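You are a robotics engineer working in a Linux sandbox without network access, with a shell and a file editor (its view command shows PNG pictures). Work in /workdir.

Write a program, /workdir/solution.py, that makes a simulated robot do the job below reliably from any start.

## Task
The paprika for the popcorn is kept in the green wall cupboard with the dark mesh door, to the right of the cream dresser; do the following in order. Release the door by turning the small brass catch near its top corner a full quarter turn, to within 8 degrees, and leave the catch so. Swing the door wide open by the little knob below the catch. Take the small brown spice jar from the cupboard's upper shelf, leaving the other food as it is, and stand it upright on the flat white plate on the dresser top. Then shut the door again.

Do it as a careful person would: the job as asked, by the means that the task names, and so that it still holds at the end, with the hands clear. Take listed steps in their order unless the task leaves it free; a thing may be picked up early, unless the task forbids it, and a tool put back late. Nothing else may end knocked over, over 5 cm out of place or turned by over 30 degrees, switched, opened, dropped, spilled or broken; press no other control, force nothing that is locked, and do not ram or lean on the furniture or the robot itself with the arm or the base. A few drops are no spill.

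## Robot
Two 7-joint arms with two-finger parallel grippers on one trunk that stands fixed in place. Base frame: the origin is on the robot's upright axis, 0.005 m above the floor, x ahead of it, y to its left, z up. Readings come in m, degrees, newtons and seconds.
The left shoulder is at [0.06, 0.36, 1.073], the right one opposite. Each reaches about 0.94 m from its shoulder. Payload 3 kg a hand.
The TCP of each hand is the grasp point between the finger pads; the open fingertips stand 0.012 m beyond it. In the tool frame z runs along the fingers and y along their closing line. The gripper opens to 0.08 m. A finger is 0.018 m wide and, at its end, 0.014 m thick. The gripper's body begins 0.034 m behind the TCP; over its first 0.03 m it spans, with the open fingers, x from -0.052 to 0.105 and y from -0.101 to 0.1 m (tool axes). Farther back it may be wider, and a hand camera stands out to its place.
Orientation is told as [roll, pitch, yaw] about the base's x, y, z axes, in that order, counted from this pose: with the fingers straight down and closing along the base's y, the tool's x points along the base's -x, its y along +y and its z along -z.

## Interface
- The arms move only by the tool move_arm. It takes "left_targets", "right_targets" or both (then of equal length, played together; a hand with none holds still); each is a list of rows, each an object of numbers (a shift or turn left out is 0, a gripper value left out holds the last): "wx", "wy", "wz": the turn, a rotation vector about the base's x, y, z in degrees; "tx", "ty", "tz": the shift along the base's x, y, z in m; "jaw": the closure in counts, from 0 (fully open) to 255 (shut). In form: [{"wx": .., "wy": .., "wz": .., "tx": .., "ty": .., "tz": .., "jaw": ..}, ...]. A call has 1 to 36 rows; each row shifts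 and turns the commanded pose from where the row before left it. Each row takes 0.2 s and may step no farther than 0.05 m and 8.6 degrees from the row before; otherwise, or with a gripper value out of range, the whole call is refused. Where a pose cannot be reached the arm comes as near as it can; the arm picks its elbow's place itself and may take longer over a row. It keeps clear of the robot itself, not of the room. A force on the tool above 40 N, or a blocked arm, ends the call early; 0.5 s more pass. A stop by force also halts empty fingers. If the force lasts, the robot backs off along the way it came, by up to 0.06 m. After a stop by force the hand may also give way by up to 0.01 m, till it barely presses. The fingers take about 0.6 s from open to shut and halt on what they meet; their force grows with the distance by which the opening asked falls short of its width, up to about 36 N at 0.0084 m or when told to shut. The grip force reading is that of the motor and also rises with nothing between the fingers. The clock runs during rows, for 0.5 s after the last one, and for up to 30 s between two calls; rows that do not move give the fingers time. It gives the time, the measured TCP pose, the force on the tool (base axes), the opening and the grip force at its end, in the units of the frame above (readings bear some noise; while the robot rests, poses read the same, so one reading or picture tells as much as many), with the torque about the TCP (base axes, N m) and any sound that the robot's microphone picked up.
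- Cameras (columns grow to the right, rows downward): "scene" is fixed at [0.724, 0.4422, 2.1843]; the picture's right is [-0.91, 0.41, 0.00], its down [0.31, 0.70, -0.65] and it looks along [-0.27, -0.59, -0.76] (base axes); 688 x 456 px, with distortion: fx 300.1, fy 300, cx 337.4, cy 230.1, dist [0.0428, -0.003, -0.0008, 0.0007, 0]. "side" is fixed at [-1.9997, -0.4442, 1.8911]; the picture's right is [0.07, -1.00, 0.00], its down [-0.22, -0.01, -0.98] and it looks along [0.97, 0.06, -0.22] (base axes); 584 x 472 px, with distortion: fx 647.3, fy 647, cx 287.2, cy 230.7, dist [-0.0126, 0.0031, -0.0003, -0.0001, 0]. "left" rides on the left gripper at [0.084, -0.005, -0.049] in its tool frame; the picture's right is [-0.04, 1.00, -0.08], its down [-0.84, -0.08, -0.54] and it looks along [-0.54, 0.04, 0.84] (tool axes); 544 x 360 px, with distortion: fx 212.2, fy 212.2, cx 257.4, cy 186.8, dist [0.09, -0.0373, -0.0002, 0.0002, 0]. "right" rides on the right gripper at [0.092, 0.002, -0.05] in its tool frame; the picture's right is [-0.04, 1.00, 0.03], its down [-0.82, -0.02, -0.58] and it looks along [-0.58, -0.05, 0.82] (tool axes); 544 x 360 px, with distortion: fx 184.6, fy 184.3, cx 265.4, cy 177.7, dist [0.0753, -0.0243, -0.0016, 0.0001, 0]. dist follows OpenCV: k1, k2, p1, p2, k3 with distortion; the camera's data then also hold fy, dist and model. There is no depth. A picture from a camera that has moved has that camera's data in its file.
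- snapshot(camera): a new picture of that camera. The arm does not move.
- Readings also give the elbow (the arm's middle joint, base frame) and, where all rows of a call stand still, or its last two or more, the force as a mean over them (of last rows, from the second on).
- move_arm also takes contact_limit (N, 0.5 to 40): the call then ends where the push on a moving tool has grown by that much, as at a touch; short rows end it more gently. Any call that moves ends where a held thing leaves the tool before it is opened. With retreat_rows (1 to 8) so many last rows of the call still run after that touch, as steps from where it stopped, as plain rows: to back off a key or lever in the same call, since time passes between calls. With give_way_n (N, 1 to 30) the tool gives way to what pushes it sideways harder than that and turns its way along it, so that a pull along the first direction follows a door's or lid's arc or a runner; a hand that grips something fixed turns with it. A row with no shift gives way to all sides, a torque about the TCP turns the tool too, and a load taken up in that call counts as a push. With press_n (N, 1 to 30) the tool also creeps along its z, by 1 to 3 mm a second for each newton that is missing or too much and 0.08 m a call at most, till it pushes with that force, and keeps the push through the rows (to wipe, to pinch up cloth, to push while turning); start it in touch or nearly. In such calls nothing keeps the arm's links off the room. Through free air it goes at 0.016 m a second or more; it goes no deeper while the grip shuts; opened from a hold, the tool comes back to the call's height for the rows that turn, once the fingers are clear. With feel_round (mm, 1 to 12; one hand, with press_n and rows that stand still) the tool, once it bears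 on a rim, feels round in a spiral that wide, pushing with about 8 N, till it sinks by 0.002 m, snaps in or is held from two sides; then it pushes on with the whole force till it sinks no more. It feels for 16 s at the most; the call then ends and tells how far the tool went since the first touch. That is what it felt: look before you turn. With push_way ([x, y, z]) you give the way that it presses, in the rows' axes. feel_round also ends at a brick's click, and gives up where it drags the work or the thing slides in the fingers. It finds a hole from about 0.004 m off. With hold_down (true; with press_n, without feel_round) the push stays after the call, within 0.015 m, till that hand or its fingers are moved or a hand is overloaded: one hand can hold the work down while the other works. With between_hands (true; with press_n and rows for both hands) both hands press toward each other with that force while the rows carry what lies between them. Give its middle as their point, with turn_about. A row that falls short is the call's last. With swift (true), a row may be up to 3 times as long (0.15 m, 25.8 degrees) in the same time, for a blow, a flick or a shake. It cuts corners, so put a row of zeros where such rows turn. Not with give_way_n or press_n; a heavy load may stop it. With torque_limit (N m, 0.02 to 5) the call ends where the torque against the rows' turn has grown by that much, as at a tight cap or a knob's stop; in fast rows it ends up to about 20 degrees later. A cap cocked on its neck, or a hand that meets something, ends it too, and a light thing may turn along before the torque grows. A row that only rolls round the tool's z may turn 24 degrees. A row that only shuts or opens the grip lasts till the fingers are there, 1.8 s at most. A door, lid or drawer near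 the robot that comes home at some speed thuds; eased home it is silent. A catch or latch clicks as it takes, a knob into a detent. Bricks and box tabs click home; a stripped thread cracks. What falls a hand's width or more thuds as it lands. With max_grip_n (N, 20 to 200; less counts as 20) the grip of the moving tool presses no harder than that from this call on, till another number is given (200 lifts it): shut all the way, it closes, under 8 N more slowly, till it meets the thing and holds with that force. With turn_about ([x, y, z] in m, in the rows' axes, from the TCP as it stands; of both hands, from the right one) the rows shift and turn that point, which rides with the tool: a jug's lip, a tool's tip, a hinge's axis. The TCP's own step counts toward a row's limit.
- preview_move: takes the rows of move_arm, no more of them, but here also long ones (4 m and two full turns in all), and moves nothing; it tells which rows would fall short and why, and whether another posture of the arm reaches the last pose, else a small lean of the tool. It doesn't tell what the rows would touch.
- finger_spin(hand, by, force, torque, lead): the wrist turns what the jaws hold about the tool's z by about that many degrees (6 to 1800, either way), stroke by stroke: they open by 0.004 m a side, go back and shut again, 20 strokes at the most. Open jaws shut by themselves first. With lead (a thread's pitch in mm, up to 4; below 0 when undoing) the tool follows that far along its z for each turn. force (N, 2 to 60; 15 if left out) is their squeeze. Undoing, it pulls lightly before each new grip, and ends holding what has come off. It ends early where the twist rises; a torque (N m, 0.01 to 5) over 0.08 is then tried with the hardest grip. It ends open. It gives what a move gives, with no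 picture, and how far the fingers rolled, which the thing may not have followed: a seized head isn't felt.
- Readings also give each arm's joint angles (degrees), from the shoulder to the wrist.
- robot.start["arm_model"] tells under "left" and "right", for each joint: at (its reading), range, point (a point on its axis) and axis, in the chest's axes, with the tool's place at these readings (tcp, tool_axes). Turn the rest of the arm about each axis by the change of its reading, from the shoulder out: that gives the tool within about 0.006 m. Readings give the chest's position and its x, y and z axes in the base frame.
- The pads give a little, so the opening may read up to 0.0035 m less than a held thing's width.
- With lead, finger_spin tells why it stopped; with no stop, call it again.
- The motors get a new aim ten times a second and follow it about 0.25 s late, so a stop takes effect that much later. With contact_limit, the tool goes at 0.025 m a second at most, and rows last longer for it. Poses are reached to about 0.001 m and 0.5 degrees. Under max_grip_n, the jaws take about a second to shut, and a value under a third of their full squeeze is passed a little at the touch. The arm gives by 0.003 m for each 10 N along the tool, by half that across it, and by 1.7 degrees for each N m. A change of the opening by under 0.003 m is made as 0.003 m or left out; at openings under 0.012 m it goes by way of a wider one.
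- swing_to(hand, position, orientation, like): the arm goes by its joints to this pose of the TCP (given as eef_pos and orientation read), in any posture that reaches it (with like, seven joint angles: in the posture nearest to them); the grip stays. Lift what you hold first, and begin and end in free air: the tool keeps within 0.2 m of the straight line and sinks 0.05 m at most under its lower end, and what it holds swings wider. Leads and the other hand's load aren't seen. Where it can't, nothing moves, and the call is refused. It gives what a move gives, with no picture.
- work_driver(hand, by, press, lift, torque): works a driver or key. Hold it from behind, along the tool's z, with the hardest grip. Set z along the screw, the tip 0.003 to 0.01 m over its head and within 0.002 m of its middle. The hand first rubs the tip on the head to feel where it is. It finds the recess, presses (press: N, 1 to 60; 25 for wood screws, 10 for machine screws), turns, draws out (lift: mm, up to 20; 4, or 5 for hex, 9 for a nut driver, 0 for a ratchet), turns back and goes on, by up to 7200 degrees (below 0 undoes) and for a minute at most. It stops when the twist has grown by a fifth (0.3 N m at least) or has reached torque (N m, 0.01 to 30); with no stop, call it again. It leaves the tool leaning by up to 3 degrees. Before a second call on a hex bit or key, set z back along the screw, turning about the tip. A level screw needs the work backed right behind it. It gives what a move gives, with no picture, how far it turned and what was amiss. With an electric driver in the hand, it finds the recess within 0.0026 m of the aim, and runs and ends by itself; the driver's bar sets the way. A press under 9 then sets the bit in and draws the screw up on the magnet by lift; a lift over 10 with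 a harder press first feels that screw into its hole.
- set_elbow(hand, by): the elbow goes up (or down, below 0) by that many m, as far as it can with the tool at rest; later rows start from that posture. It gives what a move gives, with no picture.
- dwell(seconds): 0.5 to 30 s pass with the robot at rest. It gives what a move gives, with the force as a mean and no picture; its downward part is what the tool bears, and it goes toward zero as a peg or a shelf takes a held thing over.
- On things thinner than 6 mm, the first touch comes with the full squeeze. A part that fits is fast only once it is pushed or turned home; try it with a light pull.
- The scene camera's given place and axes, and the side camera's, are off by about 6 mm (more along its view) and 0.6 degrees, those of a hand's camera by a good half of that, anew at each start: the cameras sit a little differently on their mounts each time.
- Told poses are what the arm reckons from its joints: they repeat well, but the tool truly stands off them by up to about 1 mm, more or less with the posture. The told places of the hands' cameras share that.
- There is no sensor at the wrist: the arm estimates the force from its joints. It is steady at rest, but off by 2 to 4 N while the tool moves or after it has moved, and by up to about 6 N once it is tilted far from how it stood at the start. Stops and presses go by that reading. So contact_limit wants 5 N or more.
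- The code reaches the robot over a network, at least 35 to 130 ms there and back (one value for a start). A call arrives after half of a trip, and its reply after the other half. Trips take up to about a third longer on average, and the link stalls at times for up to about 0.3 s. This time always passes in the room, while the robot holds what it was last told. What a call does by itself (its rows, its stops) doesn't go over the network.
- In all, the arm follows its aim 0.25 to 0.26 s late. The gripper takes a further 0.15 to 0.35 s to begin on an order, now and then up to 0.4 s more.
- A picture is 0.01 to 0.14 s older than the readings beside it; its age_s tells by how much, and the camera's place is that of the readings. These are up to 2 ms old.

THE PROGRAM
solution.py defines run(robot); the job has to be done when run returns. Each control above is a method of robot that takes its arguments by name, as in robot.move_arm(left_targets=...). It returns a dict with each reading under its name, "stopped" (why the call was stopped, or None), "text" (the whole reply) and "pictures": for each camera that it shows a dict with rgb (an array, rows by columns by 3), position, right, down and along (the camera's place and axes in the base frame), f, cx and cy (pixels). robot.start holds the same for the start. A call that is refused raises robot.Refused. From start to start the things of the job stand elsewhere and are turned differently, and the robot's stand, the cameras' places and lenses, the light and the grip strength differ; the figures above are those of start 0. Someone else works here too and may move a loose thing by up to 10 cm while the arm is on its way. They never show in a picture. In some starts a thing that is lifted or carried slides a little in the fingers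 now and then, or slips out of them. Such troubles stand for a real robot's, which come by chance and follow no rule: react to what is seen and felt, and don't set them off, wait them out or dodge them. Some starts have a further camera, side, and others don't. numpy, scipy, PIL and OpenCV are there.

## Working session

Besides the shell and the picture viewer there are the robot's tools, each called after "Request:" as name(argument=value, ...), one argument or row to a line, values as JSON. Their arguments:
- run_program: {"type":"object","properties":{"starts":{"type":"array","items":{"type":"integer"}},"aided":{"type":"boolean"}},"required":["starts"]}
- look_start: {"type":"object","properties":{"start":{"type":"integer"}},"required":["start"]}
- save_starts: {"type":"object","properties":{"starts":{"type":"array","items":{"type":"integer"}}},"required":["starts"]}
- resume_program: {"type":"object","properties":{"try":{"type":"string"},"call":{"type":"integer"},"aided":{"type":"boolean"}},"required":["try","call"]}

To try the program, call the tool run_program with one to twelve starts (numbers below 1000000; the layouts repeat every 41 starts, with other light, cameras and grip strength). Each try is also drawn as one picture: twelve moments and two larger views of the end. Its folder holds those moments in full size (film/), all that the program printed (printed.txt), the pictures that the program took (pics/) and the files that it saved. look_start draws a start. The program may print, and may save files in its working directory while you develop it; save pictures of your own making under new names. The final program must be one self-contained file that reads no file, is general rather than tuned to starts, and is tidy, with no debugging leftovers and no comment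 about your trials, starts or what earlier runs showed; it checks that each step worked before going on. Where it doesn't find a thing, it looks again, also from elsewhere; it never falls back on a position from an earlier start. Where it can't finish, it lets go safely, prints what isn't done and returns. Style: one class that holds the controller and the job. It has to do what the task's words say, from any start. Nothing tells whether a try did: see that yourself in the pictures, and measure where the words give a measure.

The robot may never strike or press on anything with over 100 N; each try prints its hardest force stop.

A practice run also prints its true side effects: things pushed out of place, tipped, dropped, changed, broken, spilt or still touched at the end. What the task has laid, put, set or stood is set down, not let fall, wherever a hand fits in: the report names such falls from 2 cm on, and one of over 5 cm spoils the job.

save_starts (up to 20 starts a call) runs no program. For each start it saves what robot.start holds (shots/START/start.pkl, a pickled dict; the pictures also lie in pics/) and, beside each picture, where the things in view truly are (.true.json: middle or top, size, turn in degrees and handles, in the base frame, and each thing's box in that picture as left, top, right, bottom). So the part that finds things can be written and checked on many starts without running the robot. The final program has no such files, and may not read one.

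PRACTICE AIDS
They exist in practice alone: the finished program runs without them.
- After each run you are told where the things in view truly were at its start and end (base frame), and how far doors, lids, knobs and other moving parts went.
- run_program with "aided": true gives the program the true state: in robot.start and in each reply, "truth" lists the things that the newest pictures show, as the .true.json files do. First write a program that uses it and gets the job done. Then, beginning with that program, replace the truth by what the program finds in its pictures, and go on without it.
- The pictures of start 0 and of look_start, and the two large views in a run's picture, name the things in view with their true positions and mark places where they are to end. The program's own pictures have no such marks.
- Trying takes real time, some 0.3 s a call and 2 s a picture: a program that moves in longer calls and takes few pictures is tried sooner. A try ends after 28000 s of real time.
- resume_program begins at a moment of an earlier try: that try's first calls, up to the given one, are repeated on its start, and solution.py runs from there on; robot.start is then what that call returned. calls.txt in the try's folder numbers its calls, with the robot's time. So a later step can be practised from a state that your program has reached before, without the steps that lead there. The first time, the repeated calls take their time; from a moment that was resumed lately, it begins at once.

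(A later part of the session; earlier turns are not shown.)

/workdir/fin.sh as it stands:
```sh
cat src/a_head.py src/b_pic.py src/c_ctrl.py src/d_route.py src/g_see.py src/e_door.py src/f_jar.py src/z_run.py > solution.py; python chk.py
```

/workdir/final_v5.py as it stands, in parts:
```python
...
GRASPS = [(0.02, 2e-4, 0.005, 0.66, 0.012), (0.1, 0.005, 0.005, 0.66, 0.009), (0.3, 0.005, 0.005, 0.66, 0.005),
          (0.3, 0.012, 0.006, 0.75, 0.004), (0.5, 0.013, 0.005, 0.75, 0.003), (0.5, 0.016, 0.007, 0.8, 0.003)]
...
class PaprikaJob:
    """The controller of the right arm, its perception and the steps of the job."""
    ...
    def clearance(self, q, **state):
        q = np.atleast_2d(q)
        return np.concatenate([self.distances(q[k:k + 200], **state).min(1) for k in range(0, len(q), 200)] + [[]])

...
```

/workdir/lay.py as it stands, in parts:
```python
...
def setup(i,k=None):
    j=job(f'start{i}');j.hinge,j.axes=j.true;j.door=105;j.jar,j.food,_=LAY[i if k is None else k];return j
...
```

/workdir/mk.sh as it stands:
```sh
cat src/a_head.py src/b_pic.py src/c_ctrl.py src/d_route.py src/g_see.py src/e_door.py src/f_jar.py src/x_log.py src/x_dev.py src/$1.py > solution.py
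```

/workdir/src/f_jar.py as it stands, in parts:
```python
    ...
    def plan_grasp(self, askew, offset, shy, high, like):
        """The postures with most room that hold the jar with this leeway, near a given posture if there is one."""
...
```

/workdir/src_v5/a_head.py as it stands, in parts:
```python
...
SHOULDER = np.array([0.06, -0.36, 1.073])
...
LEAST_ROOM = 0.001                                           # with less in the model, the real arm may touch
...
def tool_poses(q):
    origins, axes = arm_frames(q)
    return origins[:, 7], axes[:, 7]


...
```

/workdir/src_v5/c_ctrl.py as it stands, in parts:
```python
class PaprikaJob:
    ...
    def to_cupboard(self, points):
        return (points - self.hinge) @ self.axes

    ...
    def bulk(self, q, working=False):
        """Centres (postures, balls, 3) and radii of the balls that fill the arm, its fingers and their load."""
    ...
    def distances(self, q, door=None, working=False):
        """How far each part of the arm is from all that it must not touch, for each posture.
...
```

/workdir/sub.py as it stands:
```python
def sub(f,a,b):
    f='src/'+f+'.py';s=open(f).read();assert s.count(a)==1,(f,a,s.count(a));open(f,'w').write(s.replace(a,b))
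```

```bash
cd /workdir && grep -H "leant" runs/*/printed.txt | cut -c1-420 | tail -20; ls -d runs/*start39 runs/*start80; for r in runs/*start39 runs/*start80; do echo $r; grep -h "plan_way_in\|Not done" $r/printed.txt | head -12; done
```

```text
runs/020_start18/printed.txt:  14 move_ [11] t270.2 p[0.2779,-1.0436,1.482] q[-28,71,-130,59,71,70,-152] F[0.6,1.3,-1.0] T[-0.23,0.21,-0.01] g0.08 [90.0, 104.2] the right forearm leant on something, up to 35 N stops so far: 1 stopped in row 5 (right hand): the arm was blocked (forearm on something outside); the commanded pose is now the measured one
runs/020_start18/printed.txt:  15 move_ [7] t272.2 p[0.2903,-1.0476,1.4746] q[-20,68,-123,70,83,61,-164] F[0.9,1.1,-0.8] T[-0.11,0.15,-0.08] g0.08 [90.0, 104.2] the right forearm leant on something, up to 10 N stops so far: 1
runs/023_start60/printed.txt:  83 move_ [2,10] t243.4 p[0.3079,-0.9444,1.4845] q[-11,55,-106,52,5,84,-109] F[-0.7,-1.2,-1.0] T[-0.28,0.16,-0.1] g0.08 [90.0, 104.0] the right upper arm leant on something, up to 4 N
runs/023_start60/printed.txt:  85 move_ [1,12] t246.4 p[0.3075,-0.9447,1.4862] q[-11,55,-106,52,5,84,-109] F[-0.5,-1.8,-2.1] T[-0.27,0.2,-0.17] g0.0406 [90.0, 104.1] the right upper arm leant on something, up to 11 N
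runs/023_start60/printed.txt:  86 move_ [2,10] t248.6 p[0.3152,-0.9161,1.4957] q[-7,56,-109,54,2,86,-108] F[-1.6,-2.7,0.1] T[-0.1,-0.06,-0.23] g0.0406 [90.0, 104.1] the right upper arm leant on something, up to 12 N
runs/025_start60/printed.txt:  143 set_e [-0.00840850243188562] t340.8 p[0.3386,-1.009,1.4753] q[-14,59,-113,59,44,67,-132] F[-1,-2,-0.1] T[-0.03,-0.07,0.06] g0.08 [90.0, 105.0] the right forearm leant on something, up to 4 N
runs/025_start60/printed.txt:  144 move_ [3,20] t345.1 p[0.3388,-1.0091,1.4753] q[-14,59,-113,59,44,67,-132] F[-0.7,-1.5,-0.5] T[-0.06,-0.05,0.06] g0.0 [90.0, 105.0] the right forearm leant on something, up to 5 N
runs/035_start25/printed.txt:At 351 s: the right upper arm leant on something, up to 16 N
runs/035_start25/printed.txt:At 366 s: the right upper arm leant on something, up to 6 N
runs/039_start36/printed.txt:At 145 s: the right forearm leant on something, up to 11 N
runs/039_start36/printed.txt:At 346 s: the right upper arm leant on something, up to 5 N
runs/039_start36/printed.txt:At 348 s: the right upper arm leant on something, up to 5 N
runs/053_start39/printed.txt:  94 move_ [1,12] t237.0 p[0.3171,-0.9408,1.4915] q[10,48,-103,80,-31,56,-86] F[-0.4,1.7,-0.8] T[0.33,0,0.38] g0.0452 [90.0, 105.0] the right upper arm leant on something, up to 21 N
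runs/053_start39/printed.txt:At 237 s: the right upper arm leant on something, up to 21 N
runs/053_start39/printed.txt:  95 move_ [2,12] t239.4 p[0.3344,-0.9108,1.4945] q[15,50,-107,83,-30,58,-87] F[-1.3,-0.1,-1.1] T[0.32,-0.15,0.42] g0.0452 [90.0, 104.9] the right upper arm leant on something, up to 19 N
runs/053_start39/printed.txt:At 239 s: the right upper arm leant on something, up to 19 N
runs/068_start76/printed.txt:At 245 s: the right upper arm leant on something, up to 5 N
runs/068_start76/printed.txt:At 246 s: the right upper arm leant on something, up to 8 N
runs/068_start76/printed.txt:At 248 s: the right upper arm leant on something, up to 7 N
runs/069_start76/printed.txt:{'stopped': None, 'right_eef_pos': [0.2605, -0.9479, 1.4895], 'right_orientation': [-81.9, 61.6, -35.2], 'right_wrist_force': [1.5, 2.2, 6.8], 'right_wrist_torque': [-0.21, 0.06, -0.35], 'right_finger_gap': 0.0491, 'right_gripper_force': 35.9, 'right_joint angles': [14.9, 44.5, -109.2, 89.2, -28.0, 47.1, -85.0], 'right_elbow': [0.2749, -0.383, 1.3171]} ["right joints allow a turn about th
runs/039_start39
runs/041_start39
runs/053_start39
runs/068_start80
runs/071_start80
runs/072_start39
runs/039_start39
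Not done: stand the jar on the plate (the arm can't reach the jar without touching the cupboard).
runs/041_start39
Not done: stand the jar on the plate (the arm can't reach the jar without touching the cupboard).
runs/053_start39
plan_way_in 0.0016 [ 0.9253 -0.3785 -0.022 ]
plan_way_in 0.0024 [ 0.9213 -0.3888  0.0072]
plan_way_in 0.0001 [ 0.9217 -0.3875  0.0199]
plan_way_in 0.0022 [ 0.9209 -0.3896  0.0114]
runs/072_start39
Not done: stand the jar on the plate (the arm can't reach the jar without touching the cupboard).
runs/068_start80
runs/071_start80
```

```bash
cd /workdir && diff final_v4.py final_v5.py; grep -n "plan_way_in" -B1 -A22 runs/053_start39/printed.txt | cut -c1-190 | sed -n 30,75p
```

```text
103c103,104
<           (0.3, 0.012, 0.006, 0.75, 0.004), (0.5, 0.013, 0.005, 0.75, 0.003), (0.5, 0.016, 0.007, 0.8, 0)]
---
>           (0.3, 0.012, 0.006, 0.75, 0.004), (0.5, 0.013, 0.005, 0.75, 0.003), (0.5, 0.016, 0.007, 0.8, 0.003)]
> LEAST_ROOM = 0.001                                           # with less in the model, the real arm may touch
1130c1131
<         for share, needed in ((1, 0.025), (0.96, 0.02), (0.9, 0.02), (0.6, 0.015), (0.3, 0.0)):
---
>         for share, needed in ((1, 0.02), (0.96, 0.02), (0.9, 0.02), (0.6, 0.015), (0.3, 0.0)):
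1251c1252
<         best, most = None, -0.001
---
>         best, most = None, LEAST_ROOM
1254c1255
<                 if self.clearance(q)[0] > most + 0.001:
---
>                 if self.clearance(q)[0] > most + 0.0005:
1256c1257
<                     if self.clearance(way).min() > most + 0.001:
---
>                     if self.clearance(way).min() > most + 0.0005:
1260c1261,1263
<         raise RuntimeError("the arm can't reach the jar without touching the cupboard")
---
>         if best is None:
>             raise RuntimeError("the arm can't reach the jar without touching the cupboard")
>         return best
1271c1274,1275
<             needed = min(0.002, room[first:end].min() - 0.002)
---
>             planned = room[first:end].min()
>             needed = min(np.clip(planned - 0.002, LEAST_ROOM, 0.002), planned - 0.0005)
100-  85 move_ [3,12] t223.5 p[0.3815,-0.8086,1.5038] q[33,54,-115,91,-31,62,-85] F[0.5,-0.4,0.0] T[0.53,-0.07,0.26] g0.0796 [90.0, 105.0]
101-  86 move_ [3,12] t225.8 p[0.3633,-0.85,1.501] q[26,52,-112,88,-30,60,-85] F[-1.3,1.8,1.3] T[0.6,-0.12,0.64] g0.0796 [90.0, 105.0]
102-true jar [ 0.0476 -0.1536  0.2683] [-0.0472 -0.0007  0.1007] 0
103-fit_jar [ 0.0457 -0.1502  0.0217  0.7598]
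104:plan_way_in 0.0001 [ 0.9217 -0.3875  0.0199]
105-  88 move_ [2,12] t228.7 p[0.3475,-0.8793,1.4994] q[21,52,-110,85,-31,60,-85] F[-0.4,-1.3,1.7] T[0.69,-0.09,0.26] g0.0796 [90.0, 105.0]
106-true jar [ 0.0476 -0.1536  0.2683] [-0.0428  0.0047  0.0678] 0
107-fit_jar [ 0.048  -0.1512  0.0217  0.7629]
108:plan_way_in 0.0022 [ 0.9209 -0.3896  0.0114]
109-  90 move_ [1,12] t230.8 p[0.3427,-0.8945,1.4962] q[18,51,-108,84,-31,58,-85] F[0.8,1.6,0.6] T[0.53,0.04,0.41] g0.0796 [90.0, 105.0]
110-  91 move_ [1,12] t232.1 p[0.3372,-0.91,1.4921] q[17,50,-107,84,-31,57,-85] F[-1,0.4,0.7] T[0.47,-0.16,0.55] g0.0796 [90.0, 105.0]
111-  92 move_ [2,12] t234.2 p[0.3178,-0.9396,1.4827] q[12,48,-104,82,-31,56,-86] F[3.7,4.5,3.5] T[0.55,-0.09,0.14] g0.0796 [90.0, 105.0]
112-  93 move_ [3] t236.0 p[0.3149,-0.9417,1.4831] q[11,48,-104,82,-31,56,-86] F[-0.7,0.6,3.3] T[0.33,0.02,0.2] g0.0452 [90.0, 105.0]
113-  94 move_ [1,12] t237.0 p[0.3171,-0.9408,1.4915] q[10,48,-103,80,-31,56,-86] F[-0.4,1.7,-0.8] T[0.33,0,0.38] g0.0452 [90.0, 105.0] the right upper arm leant on something, up to 21 N
114-At 237 s: the right upper arm leant on something, up to 21 N
115-  95 move_ [2,12] t239.4 p[0.3344,-0.9108,1.4945] q[15,50,-107,83,-30,58,-87] F[-1.3,-0.1,-1.1] T[0.32,-0.15,0.42] g0.0452 [90.0, 104.9] the right upper arm leant on something, up to 19 
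116-At 239 s: the right upper arm leant on something, up to 19 N
117-  96 move_ [2,12] t241.1 p[0.3465,-0.8843,1.4998] q[20,51,-109,84,-31,60,-86] F[-0.4,-0.4,0.0] T[0.55,-0.17,0.37] g0.0452 [90.0, 104.9]
118-  97 move_ [5,12] t245.1 p[0.3717,-0.8051,1.5129] q[32,55,-115,90,-32,64,-86] F[0.8,0.3,-1.6] T[0.43,0,0.35] g0.0429 [90.0, 104.9]
119-  98 move_ [3,12] t247.2 p[0.3798,-0.7689,1.5183] q[36,57,-118,91,-31,67,-87] F[-0.8,-0.8,-1.8] T[0.4,-0.02,0.37] g0.0429 [90.0, 104.9]
120-  99 move_ [3,12] t249.3 p[0.3879,-0.7322,1.5232] q[40,59,-120,91,-31,70,-88] F[0,-1.3,0.7] T[0.57,-0.17,0.27] g0.0429 [90.0, 104.9]
121-spot_plate 0.87 [0.6928 0.0932 0.858 ]
122-spot_plate 0.77 [0.7064 0.0968 0.8576]
123-find_way 1.1
124-  102 move_ [12] t253.6 p[0.6939,-0.4482,1.4188] q[64,66,-106,86,-25,59,-86] F[1.3,1,-0.5] T[0.53,0.15,0.22] g0.0429 [90.0, 104.9]
125-  103 move_ [11] t256.4 p[0.7274,-0.1001,1.3551] q[84,66,-98,77,-20,56,-88] F[-1.3,-0.3,-2.9] T[0.31,0.01,0.35] g0.0429 [90.0, 104.9]
126-  104 move_ [11] t259.4 p[0.691,0.092,1.0086] q[98,86,-82,91,-19,30,-66] F[0,1.7,-1.5] T[0.5,0.06,-0.28] g0.0429 [90.0, 104.9]
127-  105 set_e [0.018462038056852644] t260.4 p[0.691,0.0921,1.0084] q[97,83,-79,91,-26,32,-62] F[-0.4,0.3,-2.8] T[0.39,-0.18,-0.2] g0.0429 [90.0, 104.9]
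128-spot_plate 0.90 [0.691  0.0945 0.8607]
129-spot_plate 0.82 [0.7075 0.0972 0.8576]
130-true jar [ 0.4107  0.8849 -0.2037] [-0.0185  0.0005  0.0036] 2
```

```bash
cd /workdir && export OMP_NUM_THREADS=1 OPENBLAS_NUM_THREADS=1 && cat > q54.py <<'E'
from lay import *
import final_v5
out=[]
for i,xy in [(13,None),(9,None),(18,None),(19,None),(0,(0.05,-.15)),(1,(0.05,-.12)),(2,(0.06,-.2)),(4,(0.12,-.25)),(5,(.05,-.1))]:
    j=setup(i)
    if xy: j.jar=np.r_[xy,j.jar[2:]];j.food=np.ones_like(j.food)
    row=[]
    for f in (final_v5.PaprikaJob.plan_grasp,PaprikaJob.plan_grasp):
        row.append([max([j.clearance(q)[0] for q in f(j,*GRASPS[-1][:4],None)[:3]]+[-1]) for _ in range(4)])
    print(i,xy,(np.array(row)*1000).round(1).tolist(),flush=True)
E
python q54.py
```

```text
13 None [[-4.4, -4.5, -5.4, -4.6], [-4.4, -4.6, -4.6, -4.3]]
9 None [[-11.1, -11.1, -11.0, -11.5], [-12.9, -11.1, -11.1, -11.0]]
18 None [[17.5, 17.5, 17.5, 17.4], [17.5, 17.5, 17.4, 17.7]]
19 None [[10.1, 10.1, 10.1, 10.1], [10.1, 10.1, 10.1, 10.1]]
0 (0.05, -0.15) [[13.6, 13.6, 13.6, 13.6], [13.6, 13.6, 13.7, 13.6]]
1 (0.05, -0.12) [[8.1, 8.1, 8.1, 8.1], [8.1, 8.1, 8.0, 8.1]]
2 (0.06, -0.2) [[-3.2, -3.3, -3.3, -3.3], [-3.2, -7.8, -3.2, -3.2]]
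4 (0.12, -0.25) [[-5.1, -5.1, -2.8, -5.0], [-5.1, -2.6, -5.1, -2.7]]
5 (0.05, -0.1) [[15.8, 15.5, 16.3, 15.7], [15.8, 15.4, 15.5, 15.7]]
```

```bash
cd /workdir && export OMP_NUM_THREADS=1 OPENBLAS_NUM_THREADS=1 && cp src_v5/f_jar.py src/f_jar.py && python - <<'E'
from sub import sub
sub('c_ctrl','''        In there the hand is placed more exactly than the links, so its distances count double.
''','''        In there the hand is placed more exactly than the links, and stops at a touch, so it needs less room.
''')
sub('c_ctrl','''            nearest[:, np.sum(self.ball_frame < 7):] *= 2
''','''            hand = np.s_[:, np.sum(self.ball_frame < 7):]
            nearest[hand] = 2 * nearest[hand] + LEAST_ROOM
''')
E
sh fin.sh; cat > q55.py <<'E'
from lay import *
for i in 13,9,3:
    j=setup(i);print(i,j.jar,j.to_cupboard(SHOULDER))
    for like in j.plan_grasp(*GRASPS[-1][:4],None)[:2]:
        p,r=j.bulk(like);d=j.distances(like)[0];P=j.to_cupboard(p)[0]
        print(np.degrees(like).round())
        for k in np.argsort(d)[:7]: print('  ',k,np.r_[j.ball_frame,[7]*30][k],P[k] if k<len(P) else '',r[k] if k<len(P) else '',d[k].round(4))
        print(j.to_cupboard(tool_poses(like)[0]),(j.axes.T@tool_poses(like)[1][0]).T.tolist().__repr__()[:0],(j.axes.T@tool_poses(like)[1][0])[:,2])
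E
python q55.py
```

```text
undefined set() attrs set() unused ['run', '_', '__init__'] long []
13 [ 0.055 -0.174  0.022  0.081] [-0.267  0.463 -0.134]
[  -2.   66. -112.   64.   14.   48. -152.]
   63 4 [0.152 0.016 0.183] 0.051 -0.004
   91 7 [ 0.022 -0.09   0.309] 0.013 -0.0036
   64 4 [0.167 0.006 0.161] 0.051 -0.0018
   65 5 [0.136 0.027 0.206] 0.049 -0.0018
   37 3 [-0.025  0.373  0.075] 0.056 -0.0013
   119 7 [ 0.176 -0.149  0.252] 0.024 0.0001
   134 7 [ 0.03  -0.156  0.305] 0.009 0.0005
[[ 0.069 -0.175  0.284]]  [-0.539 -0.842  0.011]
[  -3.   67. -112.   63.   16.   50. -128.]
   63 4 [0.157 0.015 0.183] 0.051 -0.0051
   104 7 [ 0.022 -0.09   0.288] 0.013 -0.0037
   65 5 [0.14  0.025 0.206] 0.049 -0.0033
   91 7 [ 0.022 -0.09   0.27 ] 0.013 -0.0027
   64 4 [0.172 0.005 0.162] 0.051 -0.0025
   37 3 [-0.025  0.369  0.073] 0.056 -0.0023
   127 7 [ 0.102 -0.112  0.24 ] 0.013 -0.0001
[[ 0.072 -0.177  0.282]]  [-0.538 -0.843  0.   ]
9 [ 0.15  -0.244  0.019  0.072] [-0.255  0.431 -0.118]
[ -12.   72. -125.   62.  111.   64. -187.]
   67 5 [ 0.085 -0.02   0.264] 0.049 -0.0129
   26 2 [-0.012  0.29   0.001] 0.056 -0.0109
   25 2 [-0.02   0.312 -0.014] 0.056 -0.0103
   27 2 [-0.005  0.268  0.016] 0.056 -0.0092
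   31 2 [-0.013  0.26  -0.03 ] 0.056 -0.009
   32 2 [-0.002  0.236 -0.024] 0.056 -0.0087
   30 2 [-0.024  0.284 -0.035] 0.056 -0.0083
[[ 0.162 -0.232  0.267]]  [ 0.389 -0.842 -0.373]
[ -12.   72. -125.   62.  111.   64. -187.]
   67 5 [ 0.085 -0.02   0.264] 0.049 -0.0129
   26 2 [-0.012  0.29   0.001] 0.056 -0.0109
   25 2 [-0.02   0.312 -0.014] 0.056 -0.0103
   27 2 [-0.005  0.268  0.016] 0.056 -0.0092
   31 2 [-0.013  0.26  -0.03 ] 0.056 -0.009
   32 2 [-0.002  0.236 -0.024] 0.056 -0.0087
   30 2 [-0.024  0.284 -0.035] 0.056 -0.0083
[[ 0.162 -0.232  0.267]]  [ 0.388 -0.843 -0.373]
3 [ 0.153 -0.25   0.021  0.078] [-0.24   0.473 -0.125]
[ 153.  -68.   61.   50.  100.   56. -159.]
   67 5 [ 0.081 -0.026  0.248] 0.049 -0.0288
   27 2 [-0.026  0.273  0.02 ] 0.056 -0.0286
   33 3 [-0.027  0.284  0.036] 0.056 -0.0269
   66 5 [ 0.098 -0.022  0.251] 0.049 -0.0265
   26 2 [-0.03   0.296  0.006] 0.056 -0.0259
   91 7 [ 0.048 -0.204  0.228] 0.013 -0.0243
   65 5 [ 0.114 -0.019  0.253] 0.049 -0.0241
[[ 0.135 -0.244  0.26 ]]  [ 0.238 -0.908 -0.344]
[ -85.   57.  100.   39. -105.   61. -153.]
   67 5 [ 0.04  -0.051  0.279] 0.049 -0.0335
   48 4 [-0.035  0.076  0.162] 0.048 -0.0334
   64 4 [ 0.111 -0.005  0.239] 0.051 -0.0328
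   63 4 [ 0.09  -0.019  0.251] 0.051 -0.0281
   49 4 [0.003 0.063 0.158] 0.029 -0.0274
   79 7 [ 0.232 -0.162  0.272] 0.013 -0.0266
   80 7 [ 0.218 -0.168  0.272] 0.013 -0.026
[[ 0.166 -0.238  0.263]]  [ 0.329 -0.855 -0.4  ]
```

```bash
cd /workdir && export OMP_NUM_THREADS=1 OPENBLAS_NUM_THREADS=1 && cat > q56.py <<'E'
from lay import *
for i in 13,9:
    j=setup(i);print(i,j.jar)
    for lee in [(0.5,.016,.007,.8),(0.5,.018,.012,.95),(0.7,.018,.012,.95),(0.7,.018,.018,.95),(0.9,.03,.012,1.2)]:
        g=j.plan_grasp(*lee,None)[:3]
        print(lee,[(j.clearance(q)[0].round(4).item(),np.degrees(q).round().tolist()) for q in g[:2]],flush=True)
E
python q56.py
```

```text
13 [ 0.055 -0.174  0.022  0.081]
(0.5, 0.016, 0.007, 0.8) [(-0.004, [-2.0, 66.0, -112.0, 64.0, 14.0, 48.0, -152.0]), (-0.0051, [-3.0, 67.0, -112.0, 63.0, 16.0, 50.0, -128.0])]
(0.5, 0.018, 0.012, 0.95) [(-0.0012, [-2.0, 67.0, -113.0, 65.0, 16.0, 49.0, -109.0]), (-0.0019, [-2.0, 67.0, -113.0, 64.0, 16.0, 48.0, -130.0])]
(0.7, 0.018, 0.012, 0.95) [(-0.0012, [-1.0, 67.0, -113.0, 65.0, 15.0, 49.0, -109.0]), (-0.0013, [1.0, 65.0, -111.0, 70.0, 17.0, 37.0, -165.0])]
(0.7, 0.018, 0.018, 0.95) [(0.0027, [-0.0, 67.0, -114.0, 66.0, 17.0, 48.0, -110.0]), (0.0052, [-4.0, 70.0, -122.0, 65.0, 49.0, 51.0, -195.0])]
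(0.9, 0.03, 0.012, 1.2) [(-0.0019, [-2.0, 67.0, -113.0, 64.0, 16.0, 49.0, -130.0]), (-0.0019, [-2.0, 67.0, -113.0, 64.0, 16.0, 49.0, -130.0])]
9 [ 0.15  -0.244  0.019  0.072]
(0.5, 0.016, 0.007, 0.8) [(-0.0129, [-12.0, 72.0, -125.0, 62.0, 111.0, 64.0, -187.0]), (-0.0129, [-12.0, 72.0, -125.0, 62.0, 111.0, 64.0, -187.0])]
(0.5, 0.018, 0.012, 0.95) [(-0.0083, [-11.0, 73.0, -127.0, 63.0, 98.0, 65.0, -162.0]), (-0.0101, [-12.0, 73.0, -127.0, 63.0, 111.0, 65.0, -187.0])]
(0.7, 0.018, 0.012, 0.95) [(-0.0101, [-12.0, 73.0, -127.0, 63.0, 111.0, 65.0, -187.0]), (-0.0104, [-11.0, 72.0, -126.0, 63.0, 108.0, 65.0, -185.0])]
(0.7, 0.018, 0.018, 0.95) [(-0.0067, [-11.0, 74.0, -128.0, 64.0, 111.0, 65.0, -187.0]), (-0.0083, [164.0, -79.0, 44.0, 65.0, 120.0, 70.0, -186.0])]
(0.9, 0.03, 0.012, 1.2) [(-0.01, [-12.0, 73.0, -127.0, 63.0, 111.0, 65.0, -188.0]), (-0.0098, [165.0, -78.0, 45.0, 64.0, 107.0, 69.0, -161.0])]
```

```bash
cd /workdir && sh mk.sh x_t6 && python -c "import solution"
```

```text
(no output)
```

Request:
run_program(
  starts=[39,80,36,25],
  aided=true,
)

```text
start 39: the program ran to its end; ended at 419 s after 188 calls; force stops 0; side effects: none; picture: runs/073_start39/film.png
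truly, at the start (base frame, m): meat safe catch middle [0.655, -0.781, 1.494], turned to -0.0 degrees (shut 0.0, open 90.0); meat safe door middle [0.459, -0.798, 1.414], turned to 0.0 degrees (shut 0.0, open 105.0); spice jar middle [0.306, -0.937, 1.462], turned 46.0 degrees; enamel plate middle [0.698, 0.096, 0.864], turned -1.0 degrees; cheese wheel middle [0.351, -0.905, 1.248], turned 137.0 degrees; grater crank middle [0.728, 0.476, 0.942], turned to 0.0 degrees (shut 0.0, open 360.0); sandwich press lid middle [-0.067, -0.77, 0.937], turned to -0.0 degrees (shut 0.0, open 100.0)
truly, at the end (base frame, m): meat safe catch middle [0.67, -0.782, 1.509], turned to 90.0 degrees (shut 0.0, open 90.0); meat safe door middle [0.459, -0.798, 1.414], turned to -0.0 degrees (shut 0.0, open 105.0); spice jar middle [0.693, 0.099, 0.898], turned 139.0 degrees; enamel plate middle [0.698, 0.096, 0.864], turned -1.0 degrees; dry salami middle [0.536, -0.877, 1.444], turned -162.0 degrees; ham sandwich middle [0.571, -0.916, 1.227]; dry salami middle [0.546, -0.978, 1.444], turned 179.0 degrees; grater crank middle [0.728, 0.476, 0.942], turned to 0.0 degrees (shut 0.0, open 360.0); napkin ring drawer middle [0.959, -0.526, 1.31], slid to 0.0 (shut 0.0, open 0.122); tea ball drawer middle [0.957, -0.638, 1.31], slid to 0.0 (shut 0.0, open 0.122); cheese wheel middle [0.351, -0.905, 1.248], turned 137.0 degrees
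truly, parts that move: meat safe catch turns from 0 (shut) to 90 (open) degrees: -0 at the start, -0 to 90 on the way, 90 at the end; meat safe door turns from 0 (shut) to 105 (open) degrees: 0 at the start, 0 to 105 on the way, -0 at the end; grater crank turns from 0 (shut) to 360 (open) degrees: 0 at the start, 0 to 0 on the way, 0 at the end; sandwich press lid turns from 0 (shut) to 100 (open) degrees: -0 at the start, -0 to -0 on the way, -0 at the end; tea ball drawer slides from 0 (shut) to 122 (open) mm: 0 at the start, 0 to 0 on the way, 0 at the end; napkin ring drawer slides from 0 (shut) to 122 (open) mm: 0 at the start, 0 to 0 on the way, 0 at the end; calendar weekday dial turns from 0 (shut) to 270 (open) degrees: 84 at the start, 84 to 84 on the way, 84 at the end; calendar month dial turns from 0 (shut) to 308 (open) degrees: 291.1 at the start, 291.1 to 291.1 on the way, 291.1 at the end

start 80: the program ran to its end; ended at 368 s after 129 calls; force stops 0; side effects: none; picture: runs/073_start80/film.png
truly, at the start (base frame, m): meat safe catch middle [0.655, -0.781, 1.494], turned to -0.0 degrees (shut 0.0, open 90.0); meat safe door middle [0.459, -0.798, 1.414], turned to 0.0 degrees (shut 0.0, open 105.0); spice jar middle [0.306, -0.937, 1.462], turned 46.0 degrees; enamel plate middle [0.698, 0.096, 0.864], turned -1.0 degrees; cheese wheel middle [0.351, -0.905, 1.248], turned 137.0 degrees; grater crank middle [0.728, 0.476, 0.942], turned to 0.0 degrees (shut 0.0, open 360.0); sandwich press lid middle [-0.067, -0.77, 0.937], turned to -0.0 degrees (shut 0.0, open 100.0)
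truly, at the end (base frame, m): meat safe catch middle [0.67, -0.782, 1.509], turned to 90.0 degrees (shut 0.0, open 90.0); meat safe door middle [0.459, -0.798, 1.414], turned to 0.0 degrees (shut 0.0, open 105.0); spice jar middle [0.306, -0.937, 1.462], turned 46.0 degrees; enamel plate middle [0.698, 0.096, 0.864], turned -1.0 degrees; dry salami middle [0.536, -0.877, 1.444], turned -162.0 degrees; grater crank middle [0.728, 0.476, 0.942], turned to 0.0 degrees (shut 0.0, open 360.0); dry salami middle [0.546, -0.978, 1.444], turned 179.0 degrees; ham sandwich middle [0.571, -0.916, 1.227]; napkin ring drawer middle [0.959, -0.526, 1.31], slid to 0.0 (shut 0.0, open 0.122); tea ball drawer middle [0.957, -0.638, 1.31], slid to 0.0 (shut 0.0, open 0.122); cheese wheel middle [0.351, -0.905, 1.248], turned 137.0 degrees
truly, parts that move: meat safe catch turns from 0 (shut) to 90 (open) degrees: -0 at the start, -0 to 90 on the way, 90 at the end; meat safe door turns from 0 (shut) to 105 (open) degrees: 0 at the start, 0 to 105 on the way, 0 at the end; grater crank turns from 0 (shut) to 360 (open) degrees: 0 at the start, 0 to 0 on the way, 0 at the end; sandwich press lid turns from 0 (shut) to 100 (open) degrees: -0 at the start, -0 to -0 on the way, -0 at the end; tea ball drawer slides from 0 (shut) to 122 (open) mm: 0 at the start, 0 to 0 on the way, 0 at the end; napkin ring drawer slides from 0 (shut) to 122 (open) mm: 0 at the start, 0 to 0 on the way, 0 at the end; dial scale pan slides from 0 (shut) to 30 (open) mm: 0 at the start, 0 to 0 on the way, 0 at the end; calendar weekday dial turns from 0 (shut) to 270 (open) degrees: 84 at the start, 84 to 84 on the way, 84 at the end

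start 36: the program ran to its end; ended at 340 s after 141 calls; force stops 0; side effects: none; picture: runs/073_start36/film.png
truly, at the start (base frame, m): meat safe catch middle [0.659, -0.767, 1.499], turned to -0.0 degrees (shut 0.0, open 90.0); meat safe door middle [0.462, -0.782, 1.419], turned to 0.0 degrees (shut 0.0, open 105.0); spice jar middle [0.325, -0.903, 1.467], turned -22.0 degrees; enamel plate middle [0.682, 0.054, 0.869], turned 175.0 degrees; dial scale pan middle [0.786, -0.463, 1.057], slid to 0.0 (shut 0.0, open 0.03); enamel mug middle [0.903, -0.303, 1.439], turned 171.0 degrees; grater crank middle [0.74, 0.489, 0.947], turned to 0.0 degrees (shut 0.0, open 360.0); napkin ring drawer middle [0.964, -0.514, 1.315], slid to 0.0 (shut 0.0, open 0.122); dial scale middle [0.787, -0.463, 0.939], turned -92.0 degrees; toothpick drawer middle [0.975, -0.175, 1.315], slid to 0.0 (shut 0.0, open 0.122)
truly, at the end (base frame, m): meat safe catch middle [0.674, -0.768, 1.514], turned to 90.0 degrees (shut 0.0, open 90.0); meat safe door middle [0.462, -0.782, 1.419], turned to -0.0 degrees (shut 0.0, open 105.0); spice jar middle [0.668, 0.053, 0.903], turned 123.0 degrees; enamel plate middle [0.677, 0.052, 0.869], turned 175.0 degrees; dry salami middle [0.569, -0.869, 1.448], turned -176.0 degrees; grater crank middle [0.74, 0.489, 0.947], turned to 0.0 degrees (shut 0.0, open 360.0); ham sandwich middle [0.573, -0.902, 1.232]; dry salami middle [0.547, -0.963, 1.448], turned 178.0 degrees; napkin ring drawer middle [0.964, -0.514, 1.315], slid to 0.0 (shut 0.0, open 0.122); enamel mug middle [0.903, -0.303, 1.439], turned 171.0 degrees; tea ball drawer middle [0.961, -0.627, 1.315], slid to 0.0 (shut 0.0, open 0.122)
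truly, parts that move: meat safe catch turns from 0 (shut) to 90 (open) degrees: -0 at the start, -0 to 90 on the way, 90 at the end; meat safe door turns from 0 (shut) to 105 (open) degrees: 0 at the start, 0 to 105 on the way, -0 at the end; dial scale pan slides from 0 (shut) to 30 (open) mm: 0 at the start, 0 to 0 on the way, 0 at the end; grater crank turns from 0 (shut) to 360 (open) degrees: 0 at the start, 0 to 0 on the way, 0 at the end; napkin ring drawer slides from 0 (shut) to 122 (open) mm: 0 at the start, 0 to 0 on the way, 0 at the end; toothpick drawer slides from 0 (shut) to 122 (open) mm: 0 at the start, 0 to 0 on the way, 0 at the end; tea ball drawer slides from 0 (shut) to 122 (open) mm: 0 at the start, 0 to 0 on the way, 0 at the end; calendar weekday dial turns from 0 (shut) to 270 (open) degrees: 2.7 at the start, 2.7 to 2.7 on the way, 2.7 at the end

start 25: the program ran to its end; ended at 545 s after 210 calls; force stops 0; side effects: none; picture: runs/073_start25/film.png
truly, at the start (base frame, m): meat safe catch middle [0.608, -0.781, 1.497], turned to -0.0 degrees (shut 0.0, open 90.0); meat safe door middle [0.412, -0.805, 1.417], turned to 0.0 degrees (shut 0.0, open 105.0); spice jar middle [0.404, -0.855, 1.462], turned 120.0 degrees; enamel plate middle [0.616, 0.097, 0.867], turned 1.0 degrees; cheese wheel middle [0.314, -0.904, 1.249], turned 150.0 degrees; grater crank middle [0.63, 0.477, 0.945], turned to 0.0 degrees (shut 0.0, open 360.0); mould drawer middle [0.892, 0.05, 1.313], slid to 0.0 (shut 0.0, open 0.122)
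truly, at the end (base frame, m): meat safe catch middle [0.623, -0.781, 1.513], turned to 90.0 degrees (shut 0.0, open 90.0); meat safe door middle [0.412, -0.805, 1.417], turned to -0.0 degrees (shut 0.0, open 105.0); spice jar middle [0.404, -0.855, 1.462], turned 120.0 degrees; enamel plate middle [0.647, 0.013, 0.867], turned 1.0 degrees; dry salami middle [0.537, -0.878, 1.446], turned 149.0 degrees; grater crank middle [0.63, 0.477, 0.945], turned to 0.0 degrees (shut 0.0, open 360.0); dry salami middle [0.506, -0.982, 1.446], turned -179.0 degrees; ham sandwich middle [0.529, -0.92, 1.23]; tea ball drawer middle [0.903, -0.627, 1.313], slid to 0.0 (shut 0.0, open 0.122); cheese wheel middle [0.314, -0.904, 1.249], turned 150.0 degrees; napkin ring drawer middle [0.901, -0.514, 1.313], slid to 0.0 (shut 0.0, open 0.122); mould drawer middle [0.892, 0.05, 1.313], slid to 0.0 (shut 0.0, open 0.122)
truly, parts that move: meat safe catch turns from 0 (shut) to 90 (open) degrees: -0 at the start, -0 to 90 on the way, 90 at the end; meat safe door turns from 0 (shut) to 105 (open) degrees: 0 at the start, 0 to 105 on the way, -0 at the end; grater crank turns from 0 (shut) to 360 (open) degrees: 0 at the start, 0 to 0 on the way, 0 at the end; mould drawer slides from 0 (shut) to 122 (open) mm: 0 at the start, 0 to 0 on the way, 0 at the end; dial scale pan slides from 0 (shut) to 30 (open) mm: 0 at the start, 0 to 0 on the way, 0 at the end; napkin ring drawer slides from 0 (shut) to 122 (open) mm: 0 at the start, 0 to 0 on the way, 0 at the end; tea ball drawer slides from 0 (shut) to 122 (open) mm: 0 at the start, 0 to 0 on the way, 0 at the end; calendar weekday dial turns from 0 (shut) to 270 (open) degrees: 85.9 at the start, 85.9 to 85.9 on the way, 85.9 at the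 end
```

```bash
cd /workdir && grep -H "leant\|Not done" runs/073*/printed.txt | cut -c1-250; grep -v "^  [0-9]" runs/073_start25/printed.txt | cut -c1-160 | sed -n 1,140p
```

```text
runs/073_start25/printed.txt:Not done: stand the jar on the plate (the arm can't reach the jar without touching the cupboard).
runs/073_start80/printed.txt:Not done: stand the jar on the plate (the arm can't reach the jar without touching the cupboard).
spot_door 0.83
fit_cupboard 0.99 [ 0.218  -0.8021  1.1988] [ 0.     -0.0004  0.0002  0.0829 -0.5463  3.1723]
find_way 0.9
fit_cupboard 0.99 [ 0.2171 -0.7981  1.1981] [ 0.1833  0.4313 -2.5291 -0.8708  1.8846  3.1991]
fit_cupboard 0.99 [ 0.2156 -0.7996  1.1975] [ 1.5135  1.2926 -2.2923 -0.2664  1.1916  2.853 ]
find_way 0.2
fit_cupboard 0.94 [ 0.2156 -0.7996  1.1975] [ 1.3467  1.2793 -2.3412 -0.261   1.4405  3.2213]
catch_angle [-1.   0.9]
fit_cupboard 0.86 [ 0.2156 -0.7996  1.1976] [ 1.154   1.2939 -2.3986 -0.2822  1.8124  3.219 ]
catch_angle [88.    0.81]
find_way 2.5
find_way 0.4
find_way 0.3
find_way 0.3
find_way 0.3
find_way 0.1
fit_cupboard 0.98 [ 0.2156 -0.7989  1.1975] [ 1.0698  2.0838 -2.7278  0.8466  1.8647  3.5973]
door_angle [0.5  0.62] 0.0
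door_angle [105.8    0.89] 105.0
find_way 4.1
find_way 2.5
find_way 0.6
fit_jar [ 0.1864 -0.0588  0.0197  0.681 ]
spot_jar [ 0.1864 -0.0588  0.0197]
plan_way_in 0.0211 [ 0.7715 -0.02   -0.6359]
find_way 8.7
find_way 0.7
find_way 0.5
find_way 0.7
find_way 0.4
find_way 0.5
find_way 0.7
find_way 1.0
find_way 0.8
find_way 0.5
find_way 0.4
find_way 0.6
find_way 1.1
fit_jar [ 0.1868 -0.0583  0.0197  0.6653]
spot_jar [ 0.1868 -0.0583  0.0197]
plan_way_in 0.0212 [ 0.7968 -0.02   -0.6039]
find_way None
find_way None
find_way None
find_way None
fit_jar [ 0.1871 -0.059   0.0195  0.6725]
spot_jar [ 0.1871 -0.059   0.0195]
plan_way_in 0.0263 [ 0.8002 -0.0999 -0.5914]
find_way 0.9
true jar [ 0.1875 -0.059   0.2645] [ 0.0138 -0.0591  0.0995] 0
fit_jar [ 0.1886 -0.0589  0.0195  0.7353]
Not done: stand the jar on the plate (the arm can't reach the jar without touching the cupboard).
find_way 12.0
door_angle [105.8   0.9] 105.0
door_angle [0.5  0.62] 0.0
find_way 1.1
catch_angle [86.    0.83]
cpu 103.787845381
                                                                                                                                                                
```

```bash
cd /workdir && for s in 39 80; do echo $s; grep "plan_way_in\|spot_jar\|Not done" runs/073_start$s/printed.txt | cut -c1-160; done
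```

```text
39
spot_jar [ 0.0467 -0.151   0.0214]
plan_way_in 0.0017 [ 0.9197 -0.3925  0.0133]
plan_way_in 0.0015 [ 0.9211 -0.3889  0.0189]
spot_jar [ 0.1036 -0.1495  0.0213]
spot_jar [ 0.1032 -0.1517  0.0215]
plan_way_in 0.0193 [ 0.9066 -0.02   -0.4216]
plan_way_in 0.0194 [ 0.9065 -0.02   -0.4217]
plan_way_in 0.0195 [ 0.907  -0.02   -0.4208]
plan_way_in 0.0199 [ 0.9085 -0.02   -0.4173]
spot_jar [0.4096 0.8913 0.0217]
80
spot_jar [ 0.0456 -0.1523  0.0216]
plan_way_in 0.0017 [ 0.9092 -0.4133  0.0511]
plan_way_in 0.0042 [ 0.9038 -0.4264  0.0371]
Not done: stand the jar on the plate (the arm can't reach the jar without touching the cupboard).
```

```bash
cd /workdir && awk '/^plan_way_in 0.0211/{f=1} f{print} /^Not done/{exit}' runs/073_start25/printed.txt | sed 's/ F\[.*g0/ g0/' | cut -c1-200
```

```text
plan_way_in 0.0211 [ 0.7715 -0.02   -0.6359]
find_way 8.7
  81 move_ [13] t187.8 p[0.5392,-0.5024,1.4094] q[-78,-44,56,112,-40,61,-104] g0.08 [90.0, 105.0]
  82 move_ [12] t190.8 p[0.4024,-0.2337,1.356] q[-59,-52,64,100,-21,113,-118] g0.08 [90.0, 105.0]
  83 set_e [0.07437779006325806] t192.3 p[0.402,-0.2341,1.3562] q[-42,-26,67,98,-36,125,-99] g0.08 [90.0, 105.0]
  84 move_ [2] t193.3 p[0.4182,-0.2267,1.3487] q[-43,-25,70,98,-39,122,-98] g0.08 [90.0, 105.0]
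  85 set_e [0.0128766692034008] t194.3 p[0.4185,-0.2265,1.3487] q[-38,-20,69,98,-42,125,-94] g0.08 [90.0, 105.0]
  86 move_ [15] t197.9 p[0.4221,-0.2399,1.2463] q[-24,-28,68,138,-71,108,-90] g0.08 [90.0, 105.0]
  87 move_ [15] t201.5 p[0.5217,-0.1629,1.3247] q[-7,-32,41,134,-91,61,-106] g0.08 [90.0, 105.0]
  88 move_ [15] t205.2 p[0.4447,0.0625,1.1486] q[10,-16,40,134,-83,31,-121] g0.08 [90.0, 105.0]
  89 move_ [14] t208.6 p[0.3226,0.1447,1.0459] q[25,-5,35,140,-26,11,-138] g0.08 [90.0, 105.0]
  90 move_ [14] t212.1 p[0.3201,0.1842,0.9709] q[41,12,28,137,30,-8,-152] g0.08 [90.0, 105.0]
  91 move_ [12] t215.2 p[0.2936,0.1631,0.9092] q[62,16,11,140,36,-12,-157] g0.08 [90.0, 105.0]
  92 move_ [11] t218.1 p[0.2926,0.0467,0.8825] q[81,6,-14,155,33,-3,-165] g0.08 [90.0, 105.0]
  93 move_ [11] t220.9 p[0.2973,-0.0387,0.8305] q[98,8,-41,159,4,10,-152] g0.08 [90.0, 105.0]
  94 move_ [14] t224.3 p[0.3271,-0.115,0.8103] q[98,24,-45,142,-2,53,-161] g0.08 [90.0, 105.0]
  95 move_ [13] t227.6 p[0.26,-0.096,0.8605] q[101,40,-35,120,-7,100,-166] g0.08 [90.0, 105.0]
  96 move_ [13] t230.8 p[0.1555,-0.1318,0.9034] q[92,53,-42,124,30,138,-156] g0.08 [90.0, 105.0]
  97 move_ [13] t234.0 p[0.1003,-0.1398,0.9299] q[106,42,-66,155,60,133,-143] g0.08 [90.0, 105.0]
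  98 move_ [17] t238.1 p[0.3181,-0.0814,1.0654] q[104,22,-89,164,112,135,-157] g0.08 [90.0, 105.0]
  99 set_e [-0.03289503883886046] t239.2 p[0.3176,-0.0812,1.0652] q[106,34,-88,166,123,145,-151] g0.08 [90.0, 105.0]
  100 move_ [12] t242.3 p[0.4093,-0.0871,1.1391] q[99,40,-98,146,116,145,-147] g0.08 [90.0, 105.0]
  101 move_ [12] t245.4 p[0.5321,-0.2606,1.1871] q[74,51,-110,126,100,140,-144] g0.08 [90.0, 105.0]
  102 move_ [12] t248.4 p[0.5476,-0.4857,1.2555] q[49,60,-123,103,79,131,-141] g0.08 [90.0, 105.0]
  103 move_ [12] t251.5 p[0.4714,-0.666,1.337] q[24,69,-132,80,54,121,-134] g0.08 [90.0, 105.0]
  104 set_e [-0.031150388658791158] t252.6 p[0.4717,-0.666,1.3383] q[15,76,-140,78,64,130,-139] g0.08 [90.0, 105.0]
  105 move_ [9] t255.1 p[0.4339,-0.74,1.4677] q[5,70,-143,61,50,112,-131] g0.08 [90.0, 105.0]
find_way 0.7
  106 move_ [9] t257.8 p[0.4963,-0.5611,1.4142] q[28,70,-143,68,52,127,-150] g0.08 [90.0, 105.0]
  107 set_e [-0.01223886682710151] t258.8 p[0.4958,-0.5606,1.4139] q[24,73,-148,67,57,131,-152] g0.08 [90.0, 105.0]
  108 move_ [9] t261.2 p[0.4346,-0.7401,1.4693] q[6,69,-141,60,48,111,-130] g0.08 [90.0, 105.0]
find_way 0.5
  109 move_ [6] t263.4 p[0.3954,-0.6917,1.4543] q[16,73,-144,76,45,111,-134] g0.08 [90.0, 105.0]
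  110 set_e [-0.023589403625910995] t264.5 p[0.3953,-0.6923,1.4547] q[6,78,-153,75,56,118,-139] g0.08 [90.0, 105.0]
  111 move_ [6] t266.4 p[0.4349,-0.7396,1.4679] q[6,69,-141,60,48,111,-129] g0.08 [90.0, 105.0]
find_way 0.7
  112 move_ [8] t269.0 p[0.4927,-0.5782,1.421] q[29,72,-142,71,47,120,-133] g0.08 [90.0, 105.0]
  113 set_e [-0.017929051602694975] t270.1 p[0.4931,-0.5785,1.4215] q[23,76,-149,70,55,125,-136] g0.08 [90.0, 105.0]
  114 move_ [9] t272.6 p[0.4349,-0.7406,1.4683] q[7,69,-140,60,47,110,-129] g0.08 [90.0, 105.0]
find_way 0.4
  115 move_ [3] t274.1 p[0.4113,-0.7084,1.3911] q[9,70,-136,64,41,126,-133] g0.08 [90.0, 105.0]
  116 set_e [-0.01812317640594596] t275.2 p[0.4111,-0.7084,1.3913] q[2,75,-144,63,50,130,-138] g0.08 [90.0, 105.0]
  117 move_ [4] t276.6 p[0.4346,-0.7398,1.4692] q[5,69,-142,59,49,112,-130] g0.08 [90.0, 105.0]
find_way 0.5
  118 move_ [5] t278.5 p[0.4181,-0.6924,1.4503] q[14,67,-143,70,53,118,-130] g0.08 [90.0, 105.0]
  119 set_e [-0.012482701446444252] t279.5 p[0.4177,-0.6926,1.4503] q[10,70,-148,70,59,122,-133] g0.08 [90.0, 105.0]
  120 move_ [4] t280.9 p[0.435,-0.7396,1.4692] q[6,69,-142,60,49,111,-130] g0.08 [90.0, 105.0]
find_way 0.7
  121 move_ [9] t283.7 p[0.436,-0.6253,1.472] q[26,65,-147,77,61,119,-122] g0.08 [90.0, 105.0]
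  122 set_e [-0.012424596117583505] t284.7 p[0.4359,-0.6248,1.4723] q[20,68,-152,76,68,124,-124] g0.08 [90.0, 105.0]
  123 move_ [9] t287.3 p[0.4348,-0.7411,1.4679] q[8,67,-138,61,44,109,-128] g0.08 [90.0, 105.0]
find_way 1.0
  124 move_ [10] t290.4 p[0.525,-0.597,1.4981] q[34,62,-142,73,64,106,-119] g0.08 [90.0, 105.0]
  125 set_e [-0.017346744928644405] t291.5 p[0.525,-0.5968,1.4974] q[26,67,-149,72,75,112,-121] g0.08 [90.0, 105.0]
  126 move_ [1] t292.5 p[0.5355,-0.5843,1.4977] q[30,65,-146,73,73,110,-121] g0.08 [90.0, 105.0]
  127 set_e [-0.0118816740508455] t293.5 p[0.5358,-0.5839,1.4972] q[25,68,-150,72,79,114,-122] g0.08 [90.0, 105.0]
  128 move_ [10] t296.1 p[0.4346,-0.7404,1.4686] q[6,70,-142,61,49,111,-130] g0.08 [90.0, 105.0]
find_way 0.8
  129 move_ [10] t299.0 p[0.4299,-0.5429,1.4453] q[33,68,-146,73,41,128,-155] g0.08 [90.0, 105.0]
  130 set_e [-0.017550751855529564] t300.1 p[0.43,-0.5429,1.446] q[25,72,-153,71,49,133,-161] g0.08 [90.0, 105.0]
  131 move_ [11] t303.1 p[0.4344,-0.7408,1.4682] q[8,68,-139,60,45,110,-129] g0.08 [90.0, 105.0]
find_way 0.5
  132 move_ [5] t305.2 p[0.4567,-0.7027,1.4427] q[17,68,-138,68,48,110,-136] g0.08 [90.0, 105.0]
  133 set_e [-0.01809774425166499] t306.3 p[0.4563,-0.7011,1.4439] q[10,73,-146,67,58,116,-140] g0.08 [90.0, 105.0]
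  134 move_ [5] t307.9 p[0.4349,-0.7419,1.4669] q[6,69,-141,60,48,111,-130] g0.08 [90.0, 105.0]
find_way 0.4
  135 move_ [3] t309.5 p[0.4505,-0.7381,1.4289] q[10,66,-136,65,54,114,-126] g0.08 [90.0, 105.0]
  136 set_e [-0.01710781384555204] t310.6 p[0.4503,-0.7379,1.4287] q[4,71,-144,64,64,119,-129] g0.08 [90.0, 105.0]
  137 move_ [4] t312.0 p[0.4346,-0.7407,1.4689] q[5,69,-142,60,49,111,-130] g0.08 [90.0, 105.0]
find_way 0.6
  138 move_ [7] t314.5 p[0.4698,-0.6576,1.4623] q[22,65,-142,70,58,114,-130] g0.08 [90.0, 105.0]
  139 set_e [-0.017057686922470113] t315.6 p[0.4695,-0.6581,1.4625] q[15,69,-149,69,68,120,-132] g0.08 [90.0, 105.0]
  140 move_ [6] t317.6 p[0.434,-0.7409,1.4675] q[6,69,-141,60,48,111,-129] g0.08 [90.0, 105.0]
  141 move_ [3] t318.8 p[0.4343,-0.7406,1.4677] q[6,69,-141,60,48,111,-129] g0.08 [90.0, 105.0]
find_way 1.1
  142 move_ [9] t321.9 p[0.3493,-0.7055,1.5709] q[14,73,-149,78,39,88,-131] g0.08 [90.0, 105.0]
  143 set_e [0.044794948712776665] t323.2 p[0.3492,-0.7051,1.5714] q[30,62,-137,80,16,81,-119] g0.08 [90.0, 105.0]
  144 move_ [13] t326.5 p[0.4963,-0.7092,1.504] q[41,78,-126,108,12,29,-136] g0.08 [90.0, 105.0]
  145 move_ [1] t327.2 p[0.4966,-0.7088,1.504] q[41,78,-126,108,12,29,-136] g0.08 [90.0, 105.0]
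  147 move_ [5] t329.0 p[0.374,-0.7206,1.5024] q[62,61,-134,131,10,1,-152] g0.08 [90.0, 105.0]
fit_jar [ 0.1868 -0.0583  0.0197  0.6653]
spot_jar [ 0.1868 -0.0583  0.0197]
plan_way_in 0.0212 [ 0.7968 -0.02   -0.6039]
find_way None
find_way None
find_way None
find_way None
  149 move_ [3] t360.3 p[0.3735,-0.7207,1.5026] q[62,61,-134,131,10,1,-152] g0.08 [90.0, 105.0]
  150 move_ [5] t362.0 p[0.4957,-0.709,1.5044] q[41,78,-126,108,12,29,-136] g0.08 [90.0, 105.0]
  152 move_ [5] t363.7 p[0.374,-0.7206,1.5022] q[62,62,-134,131,12,1,-154] g0.08 [90.0, 105.0]
fit_jar [ 0.1871 -0.059   0.0195  0.6725]
spot_jar [ 0.1871 -0.059   0.0195]
plan_way_in 0.0263 [ 0.8002 -0.0999 -0.5914]
find_way 0.9
  154 move_ [13] t370.7 p[0.394,-0.7538,1.5386] q[42,61,-131,98,14,49,-134] g0.08 [90.0, 105.0]
  155 move_ [12] t373.8 p[0.4206,-0.7416,1.4902] q[25,57,-122,70,13,92,-117] g0.08 [90.0, 105.0]
  156 set_e [-0.022369909156837117] t374.9 p[0.4212,-0.7423,1.4904] q[20,63,-128,69,23,94,-122] g0.08 [90.0, 105.0]
  157 move_ [1] t375.6 p[0.425,-0.7432,1.4873] q[20,63,-128,69,23,94,-122] g0.08 [90.0, 105.0]
true jar [ 0.1875 -0.059   0.2645] [ 0.0138 -0.0591  0.0995] 0
fit_jar [ 0.1886 -0.0589  0.0195  0.7353]
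Not done: stand the jar on the plate (the arm can't reach the jar without touching the cupboard).
```

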